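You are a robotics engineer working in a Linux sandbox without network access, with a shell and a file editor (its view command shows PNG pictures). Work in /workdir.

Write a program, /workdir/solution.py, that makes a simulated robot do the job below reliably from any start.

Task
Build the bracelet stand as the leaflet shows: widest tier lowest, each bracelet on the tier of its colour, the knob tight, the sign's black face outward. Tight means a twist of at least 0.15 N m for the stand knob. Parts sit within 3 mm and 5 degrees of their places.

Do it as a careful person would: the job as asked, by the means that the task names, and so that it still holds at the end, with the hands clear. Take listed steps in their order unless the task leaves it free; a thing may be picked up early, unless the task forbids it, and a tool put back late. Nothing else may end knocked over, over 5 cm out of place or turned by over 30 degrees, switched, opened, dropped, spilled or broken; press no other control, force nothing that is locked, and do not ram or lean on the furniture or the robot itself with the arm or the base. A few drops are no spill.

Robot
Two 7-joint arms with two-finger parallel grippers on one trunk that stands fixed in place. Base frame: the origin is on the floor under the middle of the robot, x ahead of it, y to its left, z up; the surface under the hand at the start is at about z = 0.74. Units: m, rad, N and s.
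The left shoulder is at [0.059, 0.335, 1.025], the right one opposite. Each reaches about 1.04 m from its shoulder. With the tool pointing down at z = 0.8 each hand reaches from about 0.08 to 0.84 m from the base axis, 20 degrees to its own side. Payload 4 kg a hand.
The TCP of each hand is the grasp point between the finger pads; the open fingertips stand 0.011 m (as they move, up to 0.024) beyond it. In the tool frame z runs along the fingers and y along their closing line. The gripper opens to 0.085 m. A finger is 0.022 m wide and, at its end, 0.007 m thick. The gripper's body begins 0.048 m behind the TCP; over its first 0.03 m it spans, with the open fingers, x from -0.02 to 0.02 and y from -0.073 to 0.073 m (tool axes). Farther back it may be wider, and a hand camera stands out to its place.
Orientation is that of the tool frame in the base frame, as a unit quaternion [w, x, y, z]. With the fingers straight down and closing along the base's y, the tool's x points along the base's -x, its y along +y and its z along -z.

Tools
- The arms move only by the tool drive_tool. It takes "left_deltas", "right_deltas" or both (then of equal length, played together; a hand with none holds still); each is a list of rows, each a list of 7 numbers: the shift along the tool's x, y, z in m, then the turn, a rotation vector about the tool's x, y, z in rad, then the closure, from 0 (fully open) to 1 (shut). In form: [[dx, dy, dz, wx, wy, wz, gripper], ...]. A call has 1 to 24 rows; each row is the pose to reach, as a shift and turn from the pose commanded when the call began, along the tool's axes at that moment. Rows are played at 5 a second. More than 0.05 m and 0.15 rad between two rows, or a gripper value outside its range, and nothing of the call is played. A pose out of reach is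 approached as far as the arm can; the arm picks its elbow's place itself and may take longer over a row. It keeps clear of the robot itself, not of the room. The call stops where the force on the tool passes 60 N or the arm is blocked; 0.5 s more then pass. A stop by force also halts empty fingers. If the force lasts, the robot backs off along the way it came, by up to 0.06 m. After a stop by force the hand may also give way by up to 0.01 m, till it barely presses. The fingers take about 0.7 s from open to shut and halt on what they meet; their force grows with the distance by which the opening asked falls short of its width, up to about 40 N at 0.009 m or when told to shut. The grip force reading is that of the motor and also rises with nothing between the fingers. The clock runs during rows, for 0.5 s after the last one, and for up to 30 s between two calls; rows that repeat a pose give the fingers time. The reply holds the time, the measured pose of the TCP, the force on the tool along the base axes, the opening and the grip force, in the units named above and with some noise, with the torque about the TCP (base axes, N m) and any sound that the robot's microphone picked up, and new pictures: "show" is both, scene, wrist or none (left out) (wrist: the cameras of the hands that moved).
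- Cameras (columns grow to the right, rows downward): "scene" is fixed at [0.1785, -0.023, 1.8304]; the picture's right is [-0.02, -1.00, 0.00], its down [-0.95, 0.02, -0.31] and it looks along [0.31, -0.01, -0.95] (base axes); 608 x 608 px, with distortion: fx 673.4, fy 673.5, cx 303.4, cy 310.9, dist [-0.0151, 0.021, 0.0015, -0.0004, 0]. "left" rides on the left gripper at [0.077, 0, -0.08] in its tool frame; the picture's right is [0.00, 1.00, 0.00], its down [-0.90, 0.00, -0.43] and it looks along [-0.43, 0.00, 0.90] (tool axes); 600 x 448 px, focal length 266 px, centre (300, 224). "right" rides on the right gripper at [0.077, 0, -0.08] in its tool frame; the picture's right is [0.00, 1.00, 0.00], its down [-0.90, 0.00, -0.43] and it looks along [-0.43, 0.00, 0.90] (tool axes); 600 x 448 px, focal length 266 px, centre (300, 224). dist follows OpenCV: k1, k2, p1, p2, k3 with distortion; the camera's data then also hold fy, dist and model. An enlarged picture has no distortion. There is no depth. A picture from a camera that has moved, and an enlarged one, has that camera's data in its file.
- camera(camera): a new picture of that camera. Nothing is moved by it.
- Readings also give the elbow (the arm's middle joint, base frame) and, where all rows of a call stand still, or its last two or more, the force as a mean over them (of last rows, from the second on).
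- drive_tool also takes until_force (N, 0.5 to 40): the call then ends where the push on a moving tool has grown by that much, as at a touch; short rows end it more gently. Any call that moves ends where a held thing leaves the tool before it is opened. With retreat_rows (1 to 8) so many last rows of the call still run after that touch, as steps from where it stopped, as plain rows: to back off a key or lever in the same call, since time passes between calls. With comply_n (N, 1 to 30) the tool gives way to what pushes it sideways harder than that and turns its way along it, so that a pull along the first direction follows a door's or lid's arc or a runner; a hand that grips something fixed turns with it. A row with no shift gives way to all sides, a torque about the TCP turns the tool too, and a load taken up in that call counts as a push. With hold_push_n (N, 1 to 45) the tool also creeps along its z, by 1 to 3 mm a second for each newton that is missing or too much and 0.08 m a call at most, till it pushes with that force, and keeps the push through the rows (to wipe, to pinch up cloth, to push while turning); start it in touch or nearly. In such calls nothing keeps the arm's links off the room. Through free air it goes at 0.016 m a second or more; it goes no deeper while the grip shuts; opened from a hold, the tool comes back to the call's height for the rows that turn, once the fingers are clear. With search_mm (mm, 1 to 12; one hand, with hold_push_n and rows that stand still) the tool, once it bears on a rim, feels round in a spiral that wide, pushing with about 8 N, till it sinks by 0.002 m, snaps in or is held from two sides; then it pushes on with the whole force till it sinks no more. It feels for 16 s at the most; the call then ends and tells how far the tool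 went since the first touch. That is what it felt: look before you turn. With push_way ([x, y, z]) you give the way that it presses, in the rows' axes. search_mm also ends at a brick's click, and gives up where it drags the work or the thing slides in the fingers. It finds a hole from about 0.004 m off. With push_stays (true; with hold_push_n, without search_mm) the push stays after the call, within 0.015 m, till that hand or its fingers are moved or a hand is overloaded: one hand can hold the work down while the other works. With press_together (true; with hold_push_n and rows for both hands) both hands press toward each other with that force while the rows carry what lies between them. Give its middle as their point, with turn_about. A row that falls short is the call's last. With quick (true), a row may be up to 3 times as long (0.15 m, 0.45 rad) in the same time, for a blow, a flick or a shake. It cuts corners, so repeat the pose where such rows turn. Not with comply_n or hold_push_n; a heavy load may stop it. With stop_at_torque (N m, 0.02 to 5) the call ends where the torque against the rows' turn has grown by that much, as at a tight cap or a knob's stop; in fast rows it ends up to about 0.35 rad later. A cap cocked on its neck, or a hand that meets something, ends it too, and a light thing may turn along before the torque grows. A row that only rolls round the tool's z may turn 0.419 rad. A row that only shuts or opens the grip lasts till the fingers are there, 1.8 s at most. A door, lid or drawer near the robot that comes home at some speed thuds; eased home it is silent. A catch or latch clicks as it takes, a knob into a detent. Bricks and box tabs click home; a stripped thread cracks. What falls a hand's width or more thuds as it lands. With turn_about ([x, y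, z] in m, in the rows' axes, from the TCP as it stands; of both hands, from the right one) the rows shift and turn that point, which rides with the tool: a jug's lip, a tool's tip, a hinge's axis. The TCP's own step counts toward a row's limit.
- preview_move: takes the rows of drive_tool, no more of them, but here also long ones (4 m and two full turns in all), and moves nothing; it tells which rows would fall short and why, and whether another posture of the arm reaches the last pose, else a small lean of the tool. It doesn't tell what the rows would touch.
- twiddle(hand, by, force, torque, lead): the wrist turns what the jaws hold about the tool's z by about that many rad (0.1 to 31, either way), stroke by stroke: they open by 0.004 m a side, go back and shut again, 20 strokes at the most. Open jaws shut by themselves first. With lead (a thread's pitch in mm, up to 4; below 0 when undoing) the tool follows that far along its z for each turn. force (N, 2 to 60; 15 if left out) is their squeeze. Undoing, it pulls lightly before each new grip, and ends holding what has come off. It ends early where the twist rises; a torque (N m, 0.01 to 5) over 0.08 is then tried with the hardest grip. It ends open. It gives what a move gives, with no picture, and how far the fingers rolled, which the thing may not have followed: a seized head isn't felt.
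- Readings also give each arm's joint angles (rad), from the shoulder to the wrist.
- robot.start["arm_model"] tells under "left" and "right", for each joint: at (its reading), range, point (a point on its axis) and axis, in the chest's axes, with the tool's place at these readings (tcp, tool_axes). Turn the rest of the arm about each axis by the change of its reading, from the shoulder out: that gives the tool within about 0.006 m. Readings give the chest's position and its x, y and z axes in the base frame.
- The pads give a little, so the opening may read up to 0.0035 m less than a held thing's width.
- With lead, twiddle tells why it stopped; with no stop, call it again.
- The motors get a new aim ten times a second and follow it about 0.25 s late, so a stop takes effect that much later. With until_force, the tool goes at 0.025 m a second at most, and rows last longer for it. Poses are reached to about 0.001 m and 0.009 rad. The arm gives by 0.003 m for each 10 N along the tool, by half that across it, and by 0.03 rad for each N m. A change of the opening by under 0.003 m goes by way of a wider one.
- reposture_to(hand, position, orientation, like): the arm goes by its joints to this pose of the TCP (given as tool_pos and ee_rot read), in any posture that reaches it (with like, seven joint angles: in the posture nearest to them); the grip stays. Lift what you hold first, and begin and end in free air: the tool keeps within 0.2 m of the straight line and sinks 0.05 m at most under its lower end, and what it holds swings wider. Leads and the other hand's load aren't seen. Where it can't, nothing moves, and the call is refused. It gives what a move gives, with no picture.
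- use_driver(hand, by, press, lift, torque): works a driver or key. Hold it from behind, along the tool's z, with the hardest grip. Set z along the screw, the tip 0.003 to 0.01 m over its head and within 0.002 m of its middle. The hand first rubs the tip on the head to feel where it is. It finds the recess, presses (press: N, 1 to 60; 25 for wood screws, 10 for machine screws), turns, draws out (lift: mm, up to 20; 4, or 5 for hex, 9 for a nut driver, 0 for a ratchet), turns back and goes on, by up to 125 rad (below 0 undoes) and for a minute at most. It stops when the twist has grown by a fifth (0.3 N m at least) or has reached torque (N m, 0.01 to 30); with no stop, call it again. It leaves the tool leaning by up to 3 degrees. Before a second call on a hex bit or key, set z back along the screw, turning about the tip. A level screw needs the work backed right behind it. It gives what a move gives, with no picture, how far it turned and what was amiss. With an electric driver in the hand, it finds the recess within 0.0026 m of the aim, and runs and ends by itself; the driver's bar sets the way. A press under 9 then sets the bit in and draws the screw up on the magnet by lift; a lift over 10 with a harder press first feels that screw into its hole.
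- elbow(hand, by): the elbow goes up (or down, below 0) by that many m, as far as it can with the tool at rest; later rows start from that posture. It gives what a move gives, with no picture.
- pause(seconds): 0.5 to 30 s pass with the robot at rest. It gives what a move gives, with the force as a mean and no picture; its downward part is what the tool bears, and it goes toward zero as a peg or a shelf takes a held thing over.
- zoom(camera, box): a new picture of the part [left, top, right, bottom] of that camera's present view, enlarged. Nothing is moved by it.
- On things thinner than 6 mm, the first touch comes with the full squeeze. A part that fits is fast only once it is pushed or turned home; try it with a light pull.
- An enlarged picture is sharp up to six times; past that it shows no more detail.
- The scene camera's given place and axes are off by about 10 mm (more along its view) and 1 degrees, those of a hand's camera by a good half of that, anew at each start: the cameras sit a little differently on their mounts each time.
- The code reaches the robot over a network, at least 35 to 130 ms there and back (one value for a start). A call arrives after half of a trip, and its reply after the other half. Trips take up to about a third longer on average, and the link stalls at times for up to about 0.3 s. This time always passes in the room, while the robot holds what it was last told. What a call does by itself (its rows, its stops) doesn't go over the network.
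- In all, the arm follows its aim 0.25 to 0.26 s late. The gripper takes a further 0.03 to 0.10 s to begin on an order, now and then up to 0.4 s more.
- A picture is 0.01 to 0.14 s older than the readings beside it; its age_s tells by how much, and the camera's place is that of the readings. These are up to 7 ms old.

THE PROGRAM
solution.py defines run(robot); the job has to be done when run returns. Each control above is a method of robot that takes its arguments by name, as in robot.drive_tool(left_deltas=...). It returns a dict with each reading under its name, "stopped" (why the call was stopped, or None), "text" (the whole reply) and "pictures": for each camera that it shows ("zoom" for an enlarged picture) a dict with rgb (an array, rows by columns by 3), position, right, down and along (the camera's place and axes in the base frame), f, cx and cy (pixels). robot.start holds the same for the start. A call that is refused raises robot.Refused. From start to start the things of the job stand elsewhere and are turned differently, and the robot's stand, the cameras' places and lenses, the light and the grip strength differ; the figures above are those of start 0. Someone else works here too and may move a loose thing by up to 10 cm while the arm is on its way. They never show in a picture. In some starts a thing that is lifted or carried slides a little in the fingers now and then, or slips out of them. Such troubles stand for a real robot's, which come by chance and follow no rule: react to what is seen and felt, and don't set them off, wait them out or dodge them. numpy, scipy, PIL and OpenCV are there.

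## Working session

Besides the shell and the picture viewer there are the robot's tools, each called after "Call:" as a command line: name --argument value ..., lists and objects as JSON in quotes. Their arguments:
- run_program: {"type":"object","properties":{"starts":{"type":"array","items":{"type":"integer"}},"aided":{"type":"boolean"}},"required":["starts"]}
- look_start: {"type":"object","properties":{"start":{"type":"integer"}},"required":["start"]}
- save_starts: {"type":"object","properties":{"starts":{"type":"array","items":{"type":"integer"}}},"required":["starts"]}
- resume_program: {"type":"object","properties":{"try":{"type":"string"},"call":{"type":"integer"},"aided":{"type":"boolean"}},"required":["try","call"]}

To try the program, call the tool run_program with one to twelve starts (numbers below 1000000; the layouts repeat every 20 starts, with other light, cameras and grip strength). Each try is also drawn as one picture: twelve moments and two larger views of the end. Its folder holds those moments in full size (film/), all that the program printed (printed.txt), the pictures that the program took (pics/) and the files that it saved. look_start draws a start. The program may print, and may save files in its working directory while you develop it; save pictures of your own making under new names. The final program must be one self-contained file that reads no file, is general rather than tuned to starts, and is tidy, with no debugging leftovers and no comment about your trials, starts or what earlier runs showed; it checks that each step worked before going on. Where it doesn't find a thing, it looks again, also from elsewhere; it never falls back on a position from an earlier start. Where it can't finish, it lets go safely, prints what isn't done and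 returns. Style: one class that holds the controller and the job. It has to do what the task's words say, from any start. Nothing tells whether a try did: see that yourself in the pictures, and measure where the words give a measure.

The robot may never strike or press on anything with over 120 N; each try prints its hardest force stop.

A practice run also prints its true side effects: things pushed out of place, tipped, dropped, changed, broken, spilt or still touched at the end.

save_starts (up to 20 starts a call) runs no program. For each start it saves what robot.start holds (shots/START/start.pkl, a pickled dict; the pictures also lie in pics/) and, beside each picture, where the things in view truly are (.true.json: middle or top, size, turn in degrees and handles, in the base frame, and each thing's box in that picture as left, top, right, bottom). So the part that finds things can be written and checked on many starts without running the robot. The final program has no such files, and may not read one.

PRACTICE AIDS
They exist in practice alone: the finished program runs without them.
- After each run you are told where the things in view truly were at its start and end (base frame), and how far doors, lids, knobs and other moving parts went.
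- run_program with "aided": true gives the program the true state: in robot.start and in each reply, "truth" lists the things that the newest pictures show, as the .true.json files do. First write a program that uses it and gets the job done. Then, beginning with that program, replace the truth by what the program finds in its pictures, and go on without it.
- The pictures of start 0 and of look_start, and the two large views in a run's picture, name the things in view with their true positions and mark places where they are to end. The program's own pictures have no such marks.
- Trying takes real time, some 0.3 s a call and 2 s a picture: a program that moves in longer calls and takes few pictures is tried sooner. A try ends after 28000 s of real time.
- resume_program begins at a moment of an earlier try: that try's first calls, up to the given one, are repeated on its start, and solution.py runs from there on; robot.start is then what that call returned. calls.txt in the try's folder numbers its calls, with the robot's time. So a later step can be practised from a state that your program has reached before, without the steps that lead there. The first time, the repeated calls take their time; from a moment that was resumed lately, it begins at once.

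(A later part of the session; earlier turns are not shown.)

View /workdir/pics/a.png

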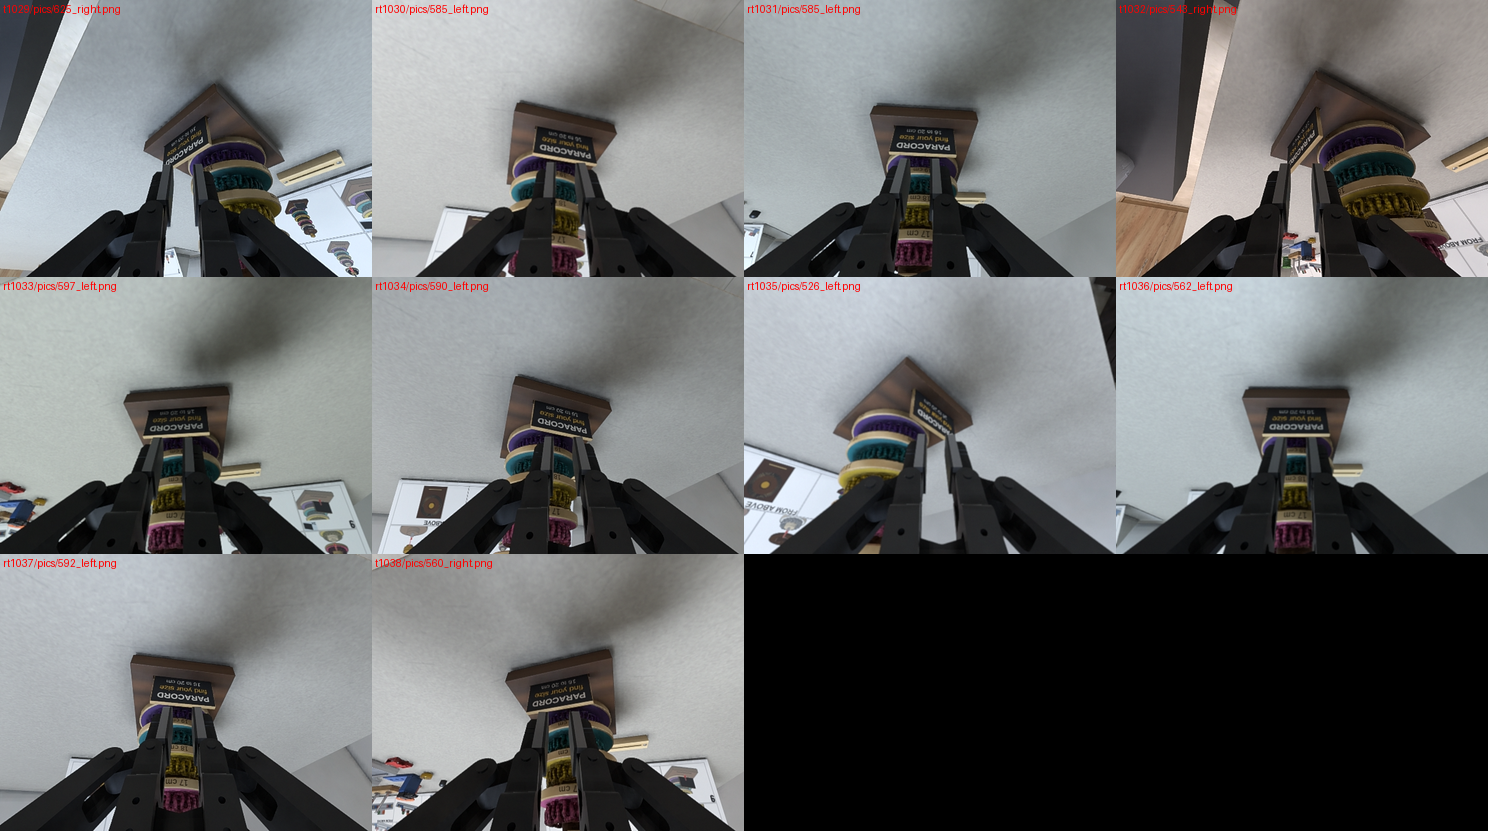

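View /workdir/pics/b.png

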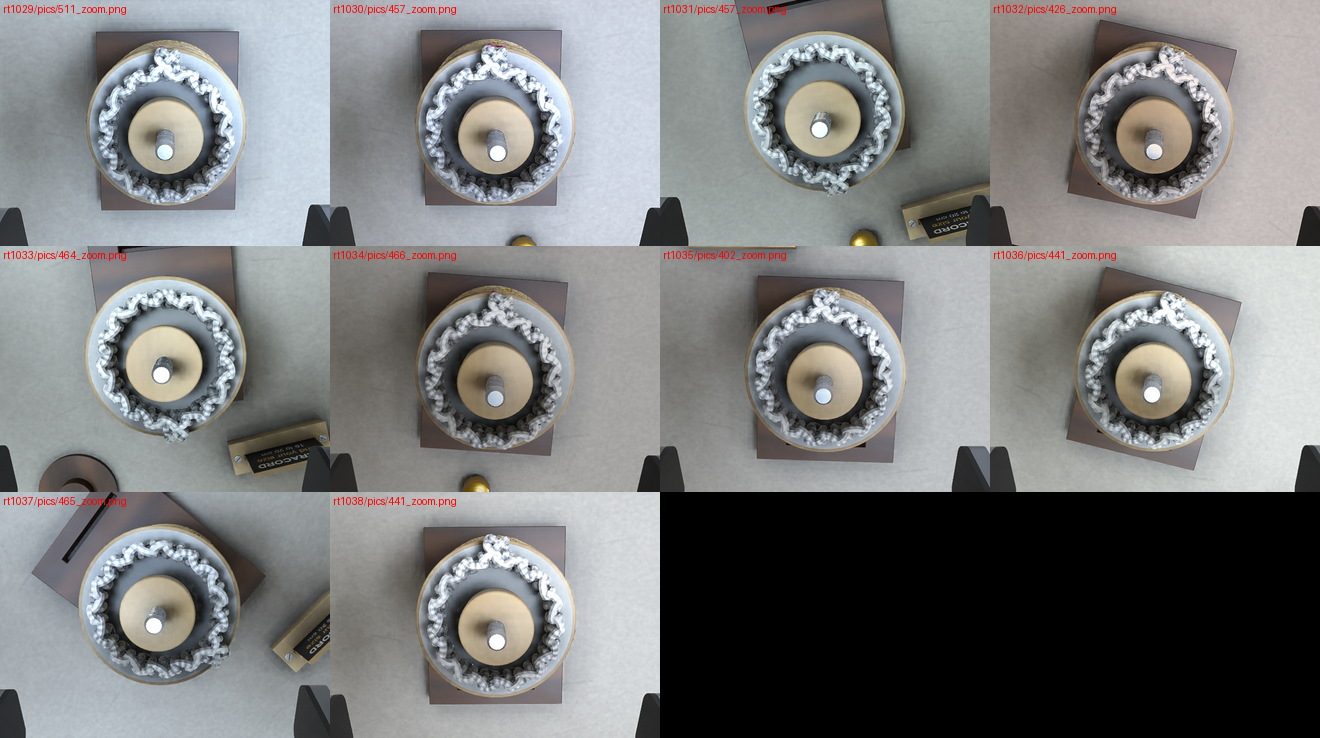

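Call:
run_program --starts '[1039,1040,1041,1042,1043,1044,1045,1046,1047,1048]'

```text
start 1039: the program ran to its end; ended at 3298 s after 1469 calls; force stops 0; side effects: none; picture: runs/037_start1039/film.png
truly, at the start (base frame, m): stand base middle [0.557, 0.057, 0.757], turned -86.0 degrees; purple tier middle [0.437, 0.372, 0.761], turned 23.0 degrees; purple sample bracelet middle [0.591, -0.222, 0.749], turned 89.0 degrees; teal tier middle [0.581, -0.084, 0.761], turned 86.0 degrees; teal sample bracelet middle [0.4, 0.125, 0.749], turned 173.0 degrees; yellow tier middle [0.527, 0.216, 0.761], turned -94.0 degrees; yellow sample bracelet middle [0.424, -0.128, 0.749], turned 17.0 degrees; pink tier middle [0.453, -0.286, 0.761], turned -172.0 degrees; pink sample bracelet middle [0.631, 0.374, 0.749], turned 7.0 degrees; white tier middle [0.82, 0.37, 0.771], turned 81.0 degrees; white sample bracelet middle [0.716, -0.288, 0.749], turned 169.0 degrees; top disc middle [0.722, -0.093, 0.749], turned 12.0 degrees; size sign middle [0.708, 0.125, 0.77], turned -90.0 degrees; stand knob middle [0.708, 0.042, 0.75], turned -122.0 degrees; red buckle socket middle [0.671, -0.423, 0.746], turned -175.0 degrees
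truly, at the end (base frame, m): stand base middle [0.557, 0.057, 0.757], turned -86.0 degrees; purple tier middle [0.437, 0.011, 0.775], turned -122.0 degrees; purple sample bracelet middle [0.591, -0.222, 0.749], turned 89.0 degrees; teal tier middle [0.581, -0.084, 0.761], turned 86.0 degrees; teal sample bracelet middle [0.4, 0.125, 0.749], turned 173.0 degrees; yellow tier middle [0.527, 0.216, 0.761], turned -94.0 degrees; yellow sample bracelet middle [0.424, -0.128, 0.749], turned 17.0 degrees; pink tier middle [0.453, -0.286, 0.761], turned -172.0 degrees; pink sample bracelet middle [0.631, 0.374, 0.749], turned 7.0 degrees; white tier middle [0.82, 0.37, 0.771], turned 81.0 degrees; white sample bracelet middle [0.716, -0.288, 0.749], turned 169.0 degrees; top disc middle [0.722, -0.093, 0.749], turned 12.0 degrees; size sign middle [0.708, 0.125, 0.77], turned -90.0 degrees; stand knob middle [0.708, 0.042, 0.75], turned -122.0 degrees
purple tier: it doesn't sit in the fingers as it should
purple tier: the stand isn't where it was
purple tier: it won't go into its place
purple tier: it won't stand the right way
purple tier: it slipped out of the fingers
purple tier: it won't stand the right way
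purple tier: it won't stand the right way
purple tier: it slipped out of the fingers
purple tier: it won't stand the right way
purple tier: it won't stand the right way
Stopped: gave up on the purple tier. Not done: purple tier, purple bracelet, teal tier, teal bracelet, yellow tier, yellow bracelet, pink tier, pink bracelet, white tier, white bracelet, top disc, knob, sign

start 1040: the program ran to its end; ended at 1079 s after 530 calls; force stops 0; side effects: none; picture: runs/037_start1040/film.png
truly, at the start (base frame, m): stand base middle [0.456, -0.064, 0.757], turned -90.0 degrees; purple tier middle [0.427, 0.258, 0.761], turned -149.0 degrees; purple sample bracelet middle [0.59, -0.344, 0.749], turned 104.0 degrees; teal tier middle [0.523, -0.196, 0.761], turned -87.0 degrees; teal sample bracelet middle [0.409, 0.106, 0.749], turned -145.0 degrees; yellow tier middle [0.548, 0.1, 0.761], turned -74.0 degrees; yellow sample bracelet middle [0.399, -0.197, 0.749], turned 77.0 degrees; pink tier middle [0.391, -0.352, 0.761], turned -80.0 degrees; pink sample bracelet middle [0.677, 0.139, 0.749], turned -132.0 degrees; white tier middle [0.75, 0.271, 0.771], turned 135.0 degrees; white sample bracelet middle [0.808, -0.344, 0.749], turned 17.0 degrees; top disc middle [0.654, -0.228, 0.749], turned 97.0 degrees; size sign middle [0.658, 0.025, 0.77], turned -90.0 degrees; stand knob middle [0.606, -0.078, 0.75], turned 65.0 degrees; red buckle socket middle [0.621, -0.523, 0.746], turned -175.0 degrees; thumb nut middle [0.713, -0.53, 0.747], turned -90.0 degrees
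truly, at the end (base frame, m): stand base middle [0.456, -0.064, 0.757], turned -90.0 degrees; purple tier middle [0.475, -0.063, 0.785], turned 180.0 degrees; purple sample bracelet middle [0.476, -0.065, 0.782], turned -1.0 degrees; teal tier middle [0.475, -0.064, 0.818], turned -90.0 degrees; teal sample bracelet middle [0.477, -0.065, 0.815], turned 1.0 degrees; yellow tier middle [0.475, -0.064, 0.851], turned -90.0 degrees; pink tier middle [0.475, -0.063, 0.884], turned -89.0 degrees; white tier middle [0.475, -0.063, 0.927], turned 91.0 degrees; white sample bracelet middle [0.477, -0.064, 0.914], turned 2.0 degrees; top disc middle [0.475, -0.063, 0.938], turned 142.0 degrees; size sign middle [0.392, -0.064, 0.778], turned -90.0 degrees; stand knob middle [0.475, -0.063, 0.957], turned 93.0 degrees
The stand is built.

start 1041: the program ran to its end; ended at 1134 s after 573 calls; force stops 0; side effects: none; picture: runs/037_start1041/film.png
truly, at the start (base frame, m): stand base middle [0.454, 0.007, 0.757], turned -93.0 degrees; purple tier middle [0.358, 0.346, 0.761], turned 90.0 degrees; purple sample bracelet middle [0.481, -0.275, 0.749], turned 123.0 degrees; teal tier middle [0.461, -0.138, 0.761], turned -77.0 degrees; teal sample bracelet middle [0.326, 0.178, 0.749], turned -16.0 degrees; yellow tier middle [0.486, 0.167, 0.761], turned 154.0 degrees; yellow sample bracelet middle [0.272, -0.018, 0.749], turned 170.0 degrees; pink tier middle [0.347, -0.298, 0.761], turned -104.0 degrees; pink sample bracelet middle [0.531, 0.301, 0.749], turned 115.0 degrees; white tier middle [0.642, 0.3, 0.771], turned -92.0 degrees; white sample bracelet middle [0.618, -0.226, 0.749], turned 18.0 degrees; top disc middle [0.631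, -0.092, 0.749], turned -122.0 degrees; size sign middle [0.608, 0.075, 0.77], turned -90.0 degrees; stand knob middle [0.619, 0.213, 0.75], turned -159.0 degrees; bracelet stand leaflet middle [0.818, -0.062, 0.873], turned -95.0 degrees
truly, at the end (base frame, m): stand base middle [0.454, 0.007, 0.757], turned -94.0 degrees; purple tier middle [0.473, 0.006, 0.785], turned 86.0 degrees; purple sample bracelet middle [0.474, 0.005, 0.782], turned -3.0 degrees; teal tier middle [0.473, 0.006, 0.818], turned -94.0 degrees; teal sample bracelet middle [0.476, 0.006, 0.815], turned -3.0 degrees; yellow tier middle [0.473, 0.006, 0.851], turned 177.0 degrees; yellow sample bracelet middle [0.475, 0.006, 0.848], turned -2.0 degrees; pink tier middle [0.473, 0.006, 0.884], turned -93.0 degrees; pink sample bracelet middle [0.475, 0.006, 0.881], turned -2.0 degrees; white tier middle [0.473, 0.006, 0.927], turned -93.0 degrees; top disc middle [0.472, 0.007, 0.938], turned -104.0 degrees; size sign middle [0.39, 0.012, 0.778], turned -93.0 degrees; stand knob middle [0.473, 0.006, 0.957], turned 160.0 degrees; red buckle socket middle [0.571, -0.473, 0.746], turned -175.0 degrees
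left camera: its views of the tiers disagree
The stand is built.

start 1042: the program ran to its end; ended at 1087 s after 528 calls; force stops 0; side effects: none; picture: runs/037_start1042/film.png
truly, at the start (base frame, m): stand base middle [0.435, 0.057, 0.757], turned -96.0 degrees; purple tier middle [0.287, 0.358, 0.761], turned -107.0 degrees; purple sample bracelet middle [0.396, -0.227, 0.749], turned 118.0 degrees; teal tier middle [0.454, -0.082, 0.761], turned -86.0 degrees; teal sample bracelet middle [0.303, 0.208, 0.749], turned 126.0 degrees; yellow tier middle [0.443, 0.246, 0.761], turned 1.0 degrees; yellow sample bracelet middle [0.255, -0.043, 0.749], turned 16.0 degrees; pink tier middle [0.225, -0.196, 0.761], turned -158.0 degrees; pink sample bracelet middle [0.454, 0.375, 0.749], turned 151.0 degrees; white tier middle [0.556, 0.256, 0.771], turned 174.0 degrees; white sample bracelet middle [0.52, -0.251, 0.749], turned -158.0 degrees; top disc middle [0.583, -0.054, 0.749], turned 100.0 degrees; size sign middle [0.558, 0.125, 0.77], turned -90.0 degrees; stand knob middle [0.272, 0.045, 0.75], turned 35.0 degrees; bracelet stand leaflet middle [0.789, 0.111, 0.873], turned -80.0 degrees
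truly, at the end (base frame, m): stand base middle [0.435, 0.057, 0.757], turned -96.0 degrees; purple tier middle [0.454, 0.055, 0.785], turned -96.0 degrees; purple sample bracelet middle [0.455, 0.055, 0.782], turned -6.0 degrees; teal tier middle [0.454, 0.055, 0.818], turned -96.0 degrees; teal sample bracelet middle [0.456, 0.056, 0.815], turned -6.0 degrees; yellow tier middle [0.454, 0.055, 0.851], turned -6.0 degrees; yellow sample bracelet middle [0.456, 0.054, 0.848], turned -6.0 degrees; pink tier middle [0.454, 0.055, 0.884], turned -96.0 degrees; pink sample bracelet middle [0.456, 0.054, 0.881], turned -9.0 degrees; white tier middle [0.454, 0.055, 0.927], turned 174.0 degrees; white sample bracelet middle [0.455, 0.055, 0.914], turned -5.0 degrees; top disc middle [0.453, 0.055, 0.938], turned 95.0 degrees; size sign middle [0.371, 0.065, 0.778], turned -97.0 degrees; stand knob middle [0.454, 0.055, 0.957], turned -23.0 degrees; red buckle socket middle [0.521, -0.423, 0.746], turned -175.0 degrees; cuff loom bed middle [0.555, -0.7, 0.761], turned -90.0 degrees
The stand is built.

start 1043: the program ran to its end; ended at 1031 s after 491 calls; force stops 0; side effects: none; picture: runs/037_start1043/film.png
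truly, at the start (base frame, m): stand base middle [0.53, -0.089, 0.757], turned -96.0 degrees; purple tier middle [0.493, 0.211, 0.761], turned 40.0 degrees; purple sample bracelet middle [0.536, -0.401, 0.749], turned 69.0 degrees; teal tier middle [0.538, -0.261, 0.761], turned -84.0 degrees; teal sample bracelet middle [0.346, -0.044, 0.749], turned 3.0 degrees; yellow tier middle [0.516, 0.062, 0.761], turned 100.0 degrees; yellow sample bracelet middle [0.392, -0.287, 0.749], turned -134.0 degrees; pink tier middle [0.379, -0.465, 0.761], turned 86.0 degrees; pink sample bracelet middle [0.34, 0.102, 0.749], turned 159.0 degrees; white tier middle [0.67, 0.153, 0.771], turned 54.0 degrees; white sample bracelet middle [0.76, -0.451, 0.749], turned 10.0 degrees; top disc middle [0.668, -0.271, 0.749], turned 92.0 degrees; size sign middle [0.658, -0.025, 0.77], turned -90.0 degrees; stand knob middle [0.379, -0.133, 0.75], turned -40.0 degrees; bracelet stand leaflet middle [0.845, -0.134, 0.873], turned -90.0 degrees; red buckle socket middle [0.621, -0.573, 0.746], turned -175.0 degrees
truly, at the end (base frame, m): stand base middle [0.53, -0.089, 0.757], turned -96.0 degrees; purple tier middle [0.549, -0.091, 0.785], turned 83.0 degrees; purple sample bracelet middle [0.55, -0.091, 0.782], turned -7.0 degrees; teal tier middle [0.549, -0.091, 0.818], turned -97.0 degrees; teal sample bracelet middle [0.55, -0.091, 0.815], turned -8.0 degrees; yellow tier middle [0.549, -0.09, 0.851], turned 84.0 degrees; yellow sample bracelet middle [0.552, -0.091, 0.848], turned -5.0 degrees; pink tier middle [0.549, -0.091, 0.884], turned 84.0 degrees; pink sample bracelet middle [0.551, -0.091, 0.881], turned -5.0 degrees; white tier middle [0.549, -0.09, 0.927], turned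 84.0 degrees; white sample bracelet middle [0.55, -0.091, 0.914], turned -5.0 degrees; top disc middle [0.549, -0.09, 0.938], turned 109.0 degrees; size sign middle [0.467, -0.082, 0.778], turned -96.0 degrees; stand knob middle [0.549, -0.09, 0.957], turned -75.0 degrees
The stand is built.

start 1044: the program ran to its end; ended at 1168 s after 546 calls; force stops 0; side effects: none; picture: runs/037_start1044/film.png
truly, at the start (base frame, m): stand base middle [0.413, -0.097, 0.757], turned 90.0 degrees; purple tier middle [0.298, 0.22, 0.761], turned 0.0 degrees; purple sample bracelet middle [0.424, -0.482, 0.749], turned 175.0 degrees; teal tier middle [0.44, -0.3, 0.761], turned -1.0 degrees; teal sample bracelet middle [0.269, -0.127, 0.749], turned 73.0 degrees; yellow tier middle [0.366, 0.042, 0.761], turned -71.0 degrees; yellow sample bracelet middle [0.294, -0.299, 0.749], turned 94.0 degrees; pink tier middle [0.286, -0.442, 0.761], turned -157.0 degrees; pink sample bracelet middle [0.411, 0.201, 0.749], turned 85.0 degrees; white tier middle [0.575, 0.183, 0.771], turned 67.0 degrees; white sample bracelet middle [0.544, -0.435, 0.749], turned -153.0 degrees; top disc middle [0.575, -0.321, 0.749], turned 15.0 degrees; size sign middle [0.558, -0.025, 0.77], turned -90.0 degrees; stand knob middle [0.496, -0.213, 0.75], turned 6.0 degrees; red buckle socket middle [0.521, -0.573, 0.746], turned -175.0 degrees; bracelet stand leaflet middle [0.787, -0.185, 0.873], turned -83.0 degrees
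truly, at the end (base frame, m): stand base middle [0.413, -0.097, 0.757], turned 90.0 degrees; purple tier middle [0.394, -0.097, 0.785], turned -2.0 degrees; purple sample bracelet middle [0.391, -0.096, 0.782], turned -180.0 degrees; teal tier middle [0.394, -0.097, 0.818], turned -1.0 degrees; teal sample bracelet middle [0.391, -0.097, 0.815], turned 178.0 degrees; yellow tier middle [0.394, -0.097, 0.851], turned -90.0 degrees; yellow sample bracelet middle [0.39, -0.096, 0.848], turned 180.0 degrees; pink tier middle [0.393, -0.097, 0.884], turned -91.0 degrees; pink sample bracelet middle [0.392, -0.097, 0.881], turned 178.0 degrees; white tier middle [0.393, -0.097, 0.927], turned 89.0 degrees; white sample bracelet middle [0.391, -0.097, 0.914], turned -179.0 degrees; top disc middle [0.393, -0.096, 0.938], turned 48.0 degrees; size sign middle [0.477, -0.097, 0.778], turned 90.0 degrees; stand knob middle [0.393, -0.097, 0.957], turned -12.0 degrees; red buckle socket middle [0.521, -0.573, 0.746], turned -175.0 degrees
right camera: its views of the tiers disagree
right camera: its views of the tiers disagree
The stand is built.

start 1045: the program ran to its end; ended at 1141 s after 568 calls; force stops 0; side effects: none; picture: runs/037_start1045/film.png
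truly, at the start (base frame, m): stand base middle [0.494, -0.05, 0.757], turned -90.0 degrees; purple tier middle [0.402, 0.214, 0.761], turned -126.0 degrees; purple sample bracelet middle [0.522, -0.323, 0.749], turned 132.0 degrees; teal tier middle [0.541, -0.192, 0.761], turned -81.0 degrees; teal sample bracelet middle [0.36, 0.065, 0.749], turned -89.0 degrees; yellow tier middle [0.571, 0.102, 0.761], turned 51.0 degrees; yellow sample bracelet middle [0.361, -0.196, 0.749], turned -176.0 degrees; pink tier middle [0.378, -0.333, 0.761], turned 32.0 degrees; pink sample bracelet middle [0.537, 0.236, 0.749], turned 89.0 degrees; white tier middle [0.651, 0.268, 0.771], turned -47.0 degrees; white sample bracelet middle [0.662, -0.28, 0.749], turned -88.0 degrees; top disc middle [0.666, -0.168, 0.749], turned 104.0 degrees; size sign middle [0.658, 0.025, 0.77], turned -90.0 degrees; stand knob middle [0.703, -0.059, 0.75], turned 74.0 degrees; red buckle socket middle [0.621, -0.523, 0.746], turned -175.0 degrees; thumb nut middle [0.713, -0.53, 0.747], turned -90.0 degrees
truly, at the end (base frame, m): stand base middle [0.494, -0.05, 0.757], turned -90.0 degrees; purple tier middle [0.513, -0.05, 0.785], turned -91.0 degrees; purple sample bracelet middle [0.515, -0.05, 0.782], turned 1.0 degrees; teal tier middle [0.513, -0.05, 0.818], turned -89.0 degrees; teal sample bracelet middle [0.515, -0.05, 0.815], turned 0.0 degrees; yellow tier middle [0.513, -0.049, 0.851], turned 91.0 degrees; yellow sample bracelet middle [0.516, -0.049, 0.848], turned 1.0 degrees; pink tier middle [0.513, -0.049, 0.884], turned 1.0 degrees; pink sample bracelet middle [0.517, -0.048, 0.881], turned 0.0 degrees; white tier middle [0.514, -0.049, 0.927], turned -90.0 degrees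; top disc middle [0.514, -0.048, 0.938], turned 121.0 degrees; size sign middle [0.43, -0.049, 0.778], turned -90.0 degrees; stand knob middle [0.514, -0.049, 0.957], turned 61.0 degrees
The stand is built.

start 1046: the program ran to its end; ended at 1079 s after 512 calls; force stops 0; side effects: none; picture: runs/037_start1046/film.png
truly, at the start (base frame, m): stand base middle [0.318, 0.046, 0.757], turned 94.0 degrees; purple tier middle [0.291, 0.347, 0.761], turned -86.0 degrees; purple sample bracelet middle [0.418, -0.242, 0.749], turned 123.0 degrees; teal tier middle [0.44, -0.091, 0.761], turned -90.0 degrees; teal sample bracelet middle [0.303, 0.199, 0.749], turned 1.0 degrees; yellow tier middle [0.446, 0.232, 0.761], turned -63.0 degrees; yellow sample bracelet middle [0.275, -0.123, 0.749], turned -128.0 degrees; pink tier middle [0.247, -0.316, 0.761], turned -127.0 degrees; pink sample bracelet middle [0.437, 0.38, 0.749], turned 116.0 degrees; white tier middle [0.584, 0.338, 0.771], turned 120.0 degrees; white sample bracelet middle [0.634, -0.253, 0.749], turned -3.0 degrees; top disc middle [0.556, 0.013, 0.749], turned 83.0 degrees; size sign middle [0.558, 0.125, 0.77], turned -90.0 degrees; stand knob middle [0.571, -0.179, 0.75], turned 114.0 degrees; red buckle socket middle [0.521, -0.423, 0.746], turned -175.0 degrees; bracelet stand leaflet middle [0.782, 0.143, 0.873], turned -85.0 degrees
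truly, at the end (base frame, m): stand base middle [0.318, 0.046, 0.757], turned 94.0 degrees; purple tier middle [0.299, 0.044, 0.785], turned -87.0 degrees; purple sample bracelet middle [0.298, 0.044, 0.782], turned -177.0 degrees; teal tier middle [0.299, 0.044, 0.818], turned -87.0 degrees; teal sample bracelet middle [0.297, 0.044, 0.815], turned -176.0 degrees; yellow tier middle [0.299, 0.044, 0.851], turned -86.0 degrees; pink tier middle [0.299, 0.044, 0.884], turned -176.0 degrees; white tier middle [0.299, 0.044, 0.927], turned 94.0 degrees; top disc middle [0.298, 0.044, 0.938], turned 57.0 degrees; size sign middle [0.381, 0.05, 0.778], turned 95.0 degrees; stand knob middle [0.299, 0.044, 0.957], turned 111.0 degrees; red buckle socket middle [0.521, -0.423, 0.746], turned -175.0 degrees; cuff loom bed middle [0.554, -0.7, 0.761], turned -90.0 degrees; long post middle [0.62, -0.515, 0.77], turned -95.0 degrees
The stand is built.

start 1047: the program ran to its end; ended at 1200 s after 587 calls; force stops 0; side effects: none; picture: runs/037_start1047/film.png
truly, at the start (base frame, m): stand base middle [0.394, -0.1, 0.757], turned -90.0 degrees; purple tier middle [0.352, 0.186, 0.761], turned 104.0 degrees; purple sample bracelet middle [0.427, -0.402, 0.749], turned 72.0 degrees; teal tier middle [0.458, -0.238, 0.761], turned -94.0 degrees; teal sample bracelet middle [0.225, -0.105, 0.749], turned -13.0 degrees; yellow tier middle [0.443, 0.038, 0.761], turned 109.0 degrees; yellow sample bracelet middle [0.324, -0.235, 0.749], turned -155.0 degrees; pink tier middle [0.277, -0.436, 0.761], turned 173.0 degrees; pink sample bracelet middle [0.309, 0.031, 0.749], turned -7.0 degrees; white tier middle [0.546, 0.21, 0.771], turned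 -125.0 degrees; white sample bracelet middle [0.61, -0.393, 0.749], turned -118.0 degrees; top disc middle [0.597, -0.258, 0.749], turned 92.0 degrees; size sign middle [0.558, -0.025, 0.77], turned -90.0 degrees; stand knob middle [0.533, -0.13, 0.75], turned 8.0 degrees; red buckle socket middle [0.521, -0.573, 0.746], turned -175.0 degrees; bracelet stand leaflet middle [0.79, -0.091, 0.873], turned -102.0 degrees
truly, at the end (base frame, m): stand base middle [0.394, -0.1, 0.757], turned -90.0 degrees; purple tier middle [0.413, -0.1, 0.785], turned 89.0 degrees; purple sample bracelet middle [0.415, -0.1, 0.782], turned -1.0 degrees; teal tier middle [0.413, -0.1, 0.818], turned -90.0 degrees; teal sample bracelet middle [0.414, -0.101, 0.815], turned 1.0 degrees; yellow tier middle [0.413, -0.1, 0.851], turned 90.0 degrees; pink tier middle [0.413, -0.1, 0.884], turned -180.0 degrees; pink sample bracelet middle [0.416, -0.1, 0.881], turned 1.0 degrees; white tier middle [0.413, -0.1, 0.927], turned 180.0 degrees; top disc middle [0.412, -0.101, 0.938], turned 108.0 degrees; size sign middle [0.33, -0.1, 0.778], turned -90.0 degrees; stand knob middle [0.413, -0.1, 0.957], turned -48.0 degrees; red buckle socket middle [0.521, -0.573, 0.746], turned -175.0 degrees
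pink tier: it slipped out of the fingers
knob: it slipped out of the fingers
The stand is built.

start 1048: the program ran to its end; ended at 1119 s after 545 calls; force stops 0; side effects: none; picture: runs/037_start1048/film.png
truly, at the start (base frame, m): stand base middle [0.444, -0.05, 0.757], turned -90.0 degrees; purple tier middle [0.431, 0.151, 0.761], turned 68.0 degrees; purple sample bracelet middle [0.494, -0.389, 0.749], turned -162.0 degrees; teal tier middle [0.476, -0.249, 0.761], turned -103.0 degrees; teal sample bracelet middle [0.296, -0.02, 0.749], turned -76.0 degrees; yellow tier middle [0.722, 0.274, 0.761], turned -108.0 degrees; yellow sample bracelet middle [0.329, -0.213, 0.749], turned 82.0 degrees; pink tier middle [0.336, -0.349, 0.761], turned 88.0 degrees; pink sample bracelet middle [0.595, 0.321, 0.749], turned 168.0 degrees; white tier middle [0.576, 0.203, 0.771], turned -173.0 degrees; white sample bracelet middle [0.645, -0.293, 0.749], turned 56.0 degrees; top disc middle [0.645, -0.141, 0.749], turned -3.0 degrees; size sign middle [0.608, 0.025, 0.77], turned -90.0 degrees; stand knob middle [0.561, -0.079, 0.75], turned 111.0 degrees; red buckle socket middle [0.571, -0.523, 0.746], turned -175.0 degrees; bracelet stand leaflet middle [0.832, -0.071, 0.873], turned -84.0 degrees
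truly, at the end (base frame, m): stand base middle [0.444, -0.05, 0.757], turned -90.0 degrees; purple tier middle [0.463, -0.05, 0.785], turned 89.0 degrees; purple sample bracelet middle [0.466, -0.05, 0.782], turned -1.0 degrees; teal tier middle [0.463, -0.05, 0.818], turned -90.0 degrees; teal sample bracelet middle [0.465, -0.049, 0.815], turned 2.0 degrees; yellow tier middle [0.463, -0.05, 0.851], turned -90.0 degrees; pink tier middle [0.463, -0.05, 0.884], turned 90.0 degrees; white tier middle [0.463, -0.05, 0.927], turned 180.0 degrees; white sample bracelet middle [0.466, -0.051, 0.914], turned -3.0 degrees; top disc middle [0.463, -0.05, 0.938], turned 10.0 degrees; size sign middle [0.38, -0.05, 0.778], turned -90.0 degrees; stand knob middle [0.463, -0.05, 0.957], turned 109.0 degrees; red buckle socket middle [0.571, -0.523, 0.746], turned -175.0 degrees
right camera: its views of the tiers disagree
The stand is built.
```

```bash
cd /workdir; cp solution.py /workdir/solution_036.py; ls runs/037_start1039/pics/*.png | head -90 | xargs -n1 basename | tr '\n' ' '; sed -n 55,260p runs/037_start1039/calls.txt | awk '{printf "%s:%s:%s ", $1,$2,substr($4,1,3)}'
```

```text
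000_left.png 000_right.png 000_scene.png 009_left.png 015_right.png 023_left.png 027_left.png 031_left.png 035_left.png 038_left.png 042_left.png 046_left.png 052_left.png 059_right.png 065_right.png 068_right.png 072_right.png 076_right.png 079_right.png 083_right.png 086_right.png 093_left.png 099_right.png 1002_right.png 1009_right.png 1010_zoom.png 1014_right.png 1015_zoom.png 1019_right.png 1020_zoom.png 1026_right.png 1041_left.png 1046_right.png 1053_right.png 1054_zoom.png 1058_right.png 1059_zoom.png 105_left.png 1062_right.png 1063_zoom.png 1069_right.png 106_zoom.png 1084_left.png 1089_right.png 1095_right.png 1096_zoom.png 109_left.png 1100_right.png 1101_zoom.png 1106_right.png 1107_zoom.png 1113_right.png 1123_left.png 1128_right.png 1134_right.png 1135_zoom.png 1138_right.png 1139_zoom.png 1142_right.png 1143_zoom.png 1149_right.png 1164_left.png 1169_right.png 1175_right.png 1176_zoom.png 117_left.png 1180_right.png 1181_zoom.png 1185_right.png 1186_zoom.png 1192_right.png 1207_left.png 1212_right.png 1219_right.png 1220_zoom.png 1223_right.png 1224_zoom.png 1228_right.png 1229_zoom.png 1235_right.png 1250_left.png 1255_right.png 1261_right.png 1262_zoom.png 1266_right.png 1267_zoom.png 1271_right.png 1272_zoom.png 1279_right.png 1294_left.png 55:114.6:dri 56:115.7:pau 57:115.8:cam 58:119.5:dri 59:120.6:pau 60:120.7:cam 61:123.9:dri 62:125.0:pau 63:125.1:cam 64:128.9:dri 65:129.9:pau 66:130.0:cam 67:133.5:dri 68:134.6:pau 69:134.7:cam 70:136.5:dri 71:145.2:rep 72:148.9:dri 73:150.0:pau 74:150.1:cam 75:150.8:dri 76:154.3:rep 77:157.4:dri 78:158.5:pau 79:158.6:cam 80:159.4:dri 81:162.3:rep 82:171.6:dri 83:172.7:pau 84:172.8:cam 85:173.1:zoo 86:175.7:dri 87:176.7:pau 88:176.8:cam 89:178.5:dri 90:180.4:dri 91:181.6:dri 92:183.5:dri 93:187.1:dri 94:188.2:pau 95:188.3:cam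 96:190.4:dri 97:194.7:dri 98:198.1:dri 99:200.3:dri 100:201.5:dri 101:202.5:dri 102:204.5:dri 103:214.9:rep 104:218.5:dri 105:219.6:pau 106:219.7:cam 107:220.4:dri 108:223.9:rep 109:227.1:dri 110:228.2:pau 111:228.3:cam 112:229.1:dri 113:232.1:rep 114:239.0:dri 115:240.1:pau 116:240.1:cam 117:240.4:zoo 118:242.8:dri 119:243.9:pau 120:244.0:cam 121:245.8:dri 122:247.6:dri 123:248.8:dri 124:250.9:dri 125:254.0:dri 126:255.1:pau 127:255.2:cam 128:258.2:dri 129:261.5:dri 130:264.6:dri 131:265.6:dri 132:266.6:dri 133:268.6:dri 134:271.4:rep 135:275.0:dri 136:276.2:pau 137:276.3:cam 138:277.1:dri 139:280.6:rep 140:283.7:dri 141:284.8:pau 142:284.9:cam 143:285.7:dri 144:288.6:rep 145:295.5:dri 146:296.6:pau 147:296.7:cam 148:296.8:zoo 149:301.1:dri 150:303.3:dri 151:304.4:pau 152:304.5:cam 153:304.6:zoo 154:308.1:dri 155:309.2:pau 156:309.3:cam 157:309.4:zoo 158:311.2:dri 159:322.8:rep 160:332.4:dri 161:333.5:pau 162:333.5:cam 163:333.8:zoo 164:337.8:dri 165:338.9:pau 166:338.9:cam 167:340.6:dri 168:342.4:dri 169:343.6:dri 170:345.6:dri 171:348.6:dri 172:349.7:pau 173:349.8:cam 174:351.9:dri 175:353.3:dri 176:354.2:dri 177:355.7:dri 178:357.9:dri 179:361.4:dri 180:363.6:dri 181:380.5:dri 182:381.6:dri 183:382.4:dri 184:384.3:dri 185:386.4:dri 186:387.4:pau 187:387.5:cam 188:389.7:dri 189:391.1:dri 190:392.9:dri 191:395.1:dri 192:396.3:dri 193:397.2:dri 194:399.2:dri 195:401.2:dri 196:402.3:pau 197:402.4:cam 198:405.3:dri 199:406.8:dri 200:408.5:dri 201:409.5:dri 202:411.5:dri 203:413.6:dri 204:414.8:dri 205:415.6:dri 206:417.6:dri 207:419.6:dri 208:420.7:pau 209:420.8:cam 210:423.1:dri 211:424.5:dri 212:425.5:dri 213:427.4:dri 214:429.6:dri 215:430.8:dri 216:431.6:dri 217:433.6:dri 218:438.0:dri 219:438.8:dri 220:440.9:dri 221:442.1:dri 222:443.2:dri 223:445.2:dri 224:450.7:rep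 225:454.2:dri 226:455.3:pau 227:455.3:cam 228:456.1:dri 229:459.6:rep 230:462.8:dri 231:463.9:pau 232:463.9:cam 233:464.7:dri 234:467.7:rep 235:475.4:dri 236:476.3:dri 237:477.4:pau 238:477.5:cam 239:477.6:zoo 240:481.9:dri 241:482.7:dri 242:483.8:pau 243:483.9:cam 244:484.0:zoo 245:488.3:dri 246:489.1:dri 247:490.2:pau 248:490.2:cam 249:490.3:zoo 250:492.1:dri 251:502.0:rep 252:513.8:dri 253:515.0:dri 254:516.1:pau 255:516.2:cam 256:518.6:dri 257:520.6:dri 258:521.8:dri 259:523.8:dri 260:528.2:dri 
```

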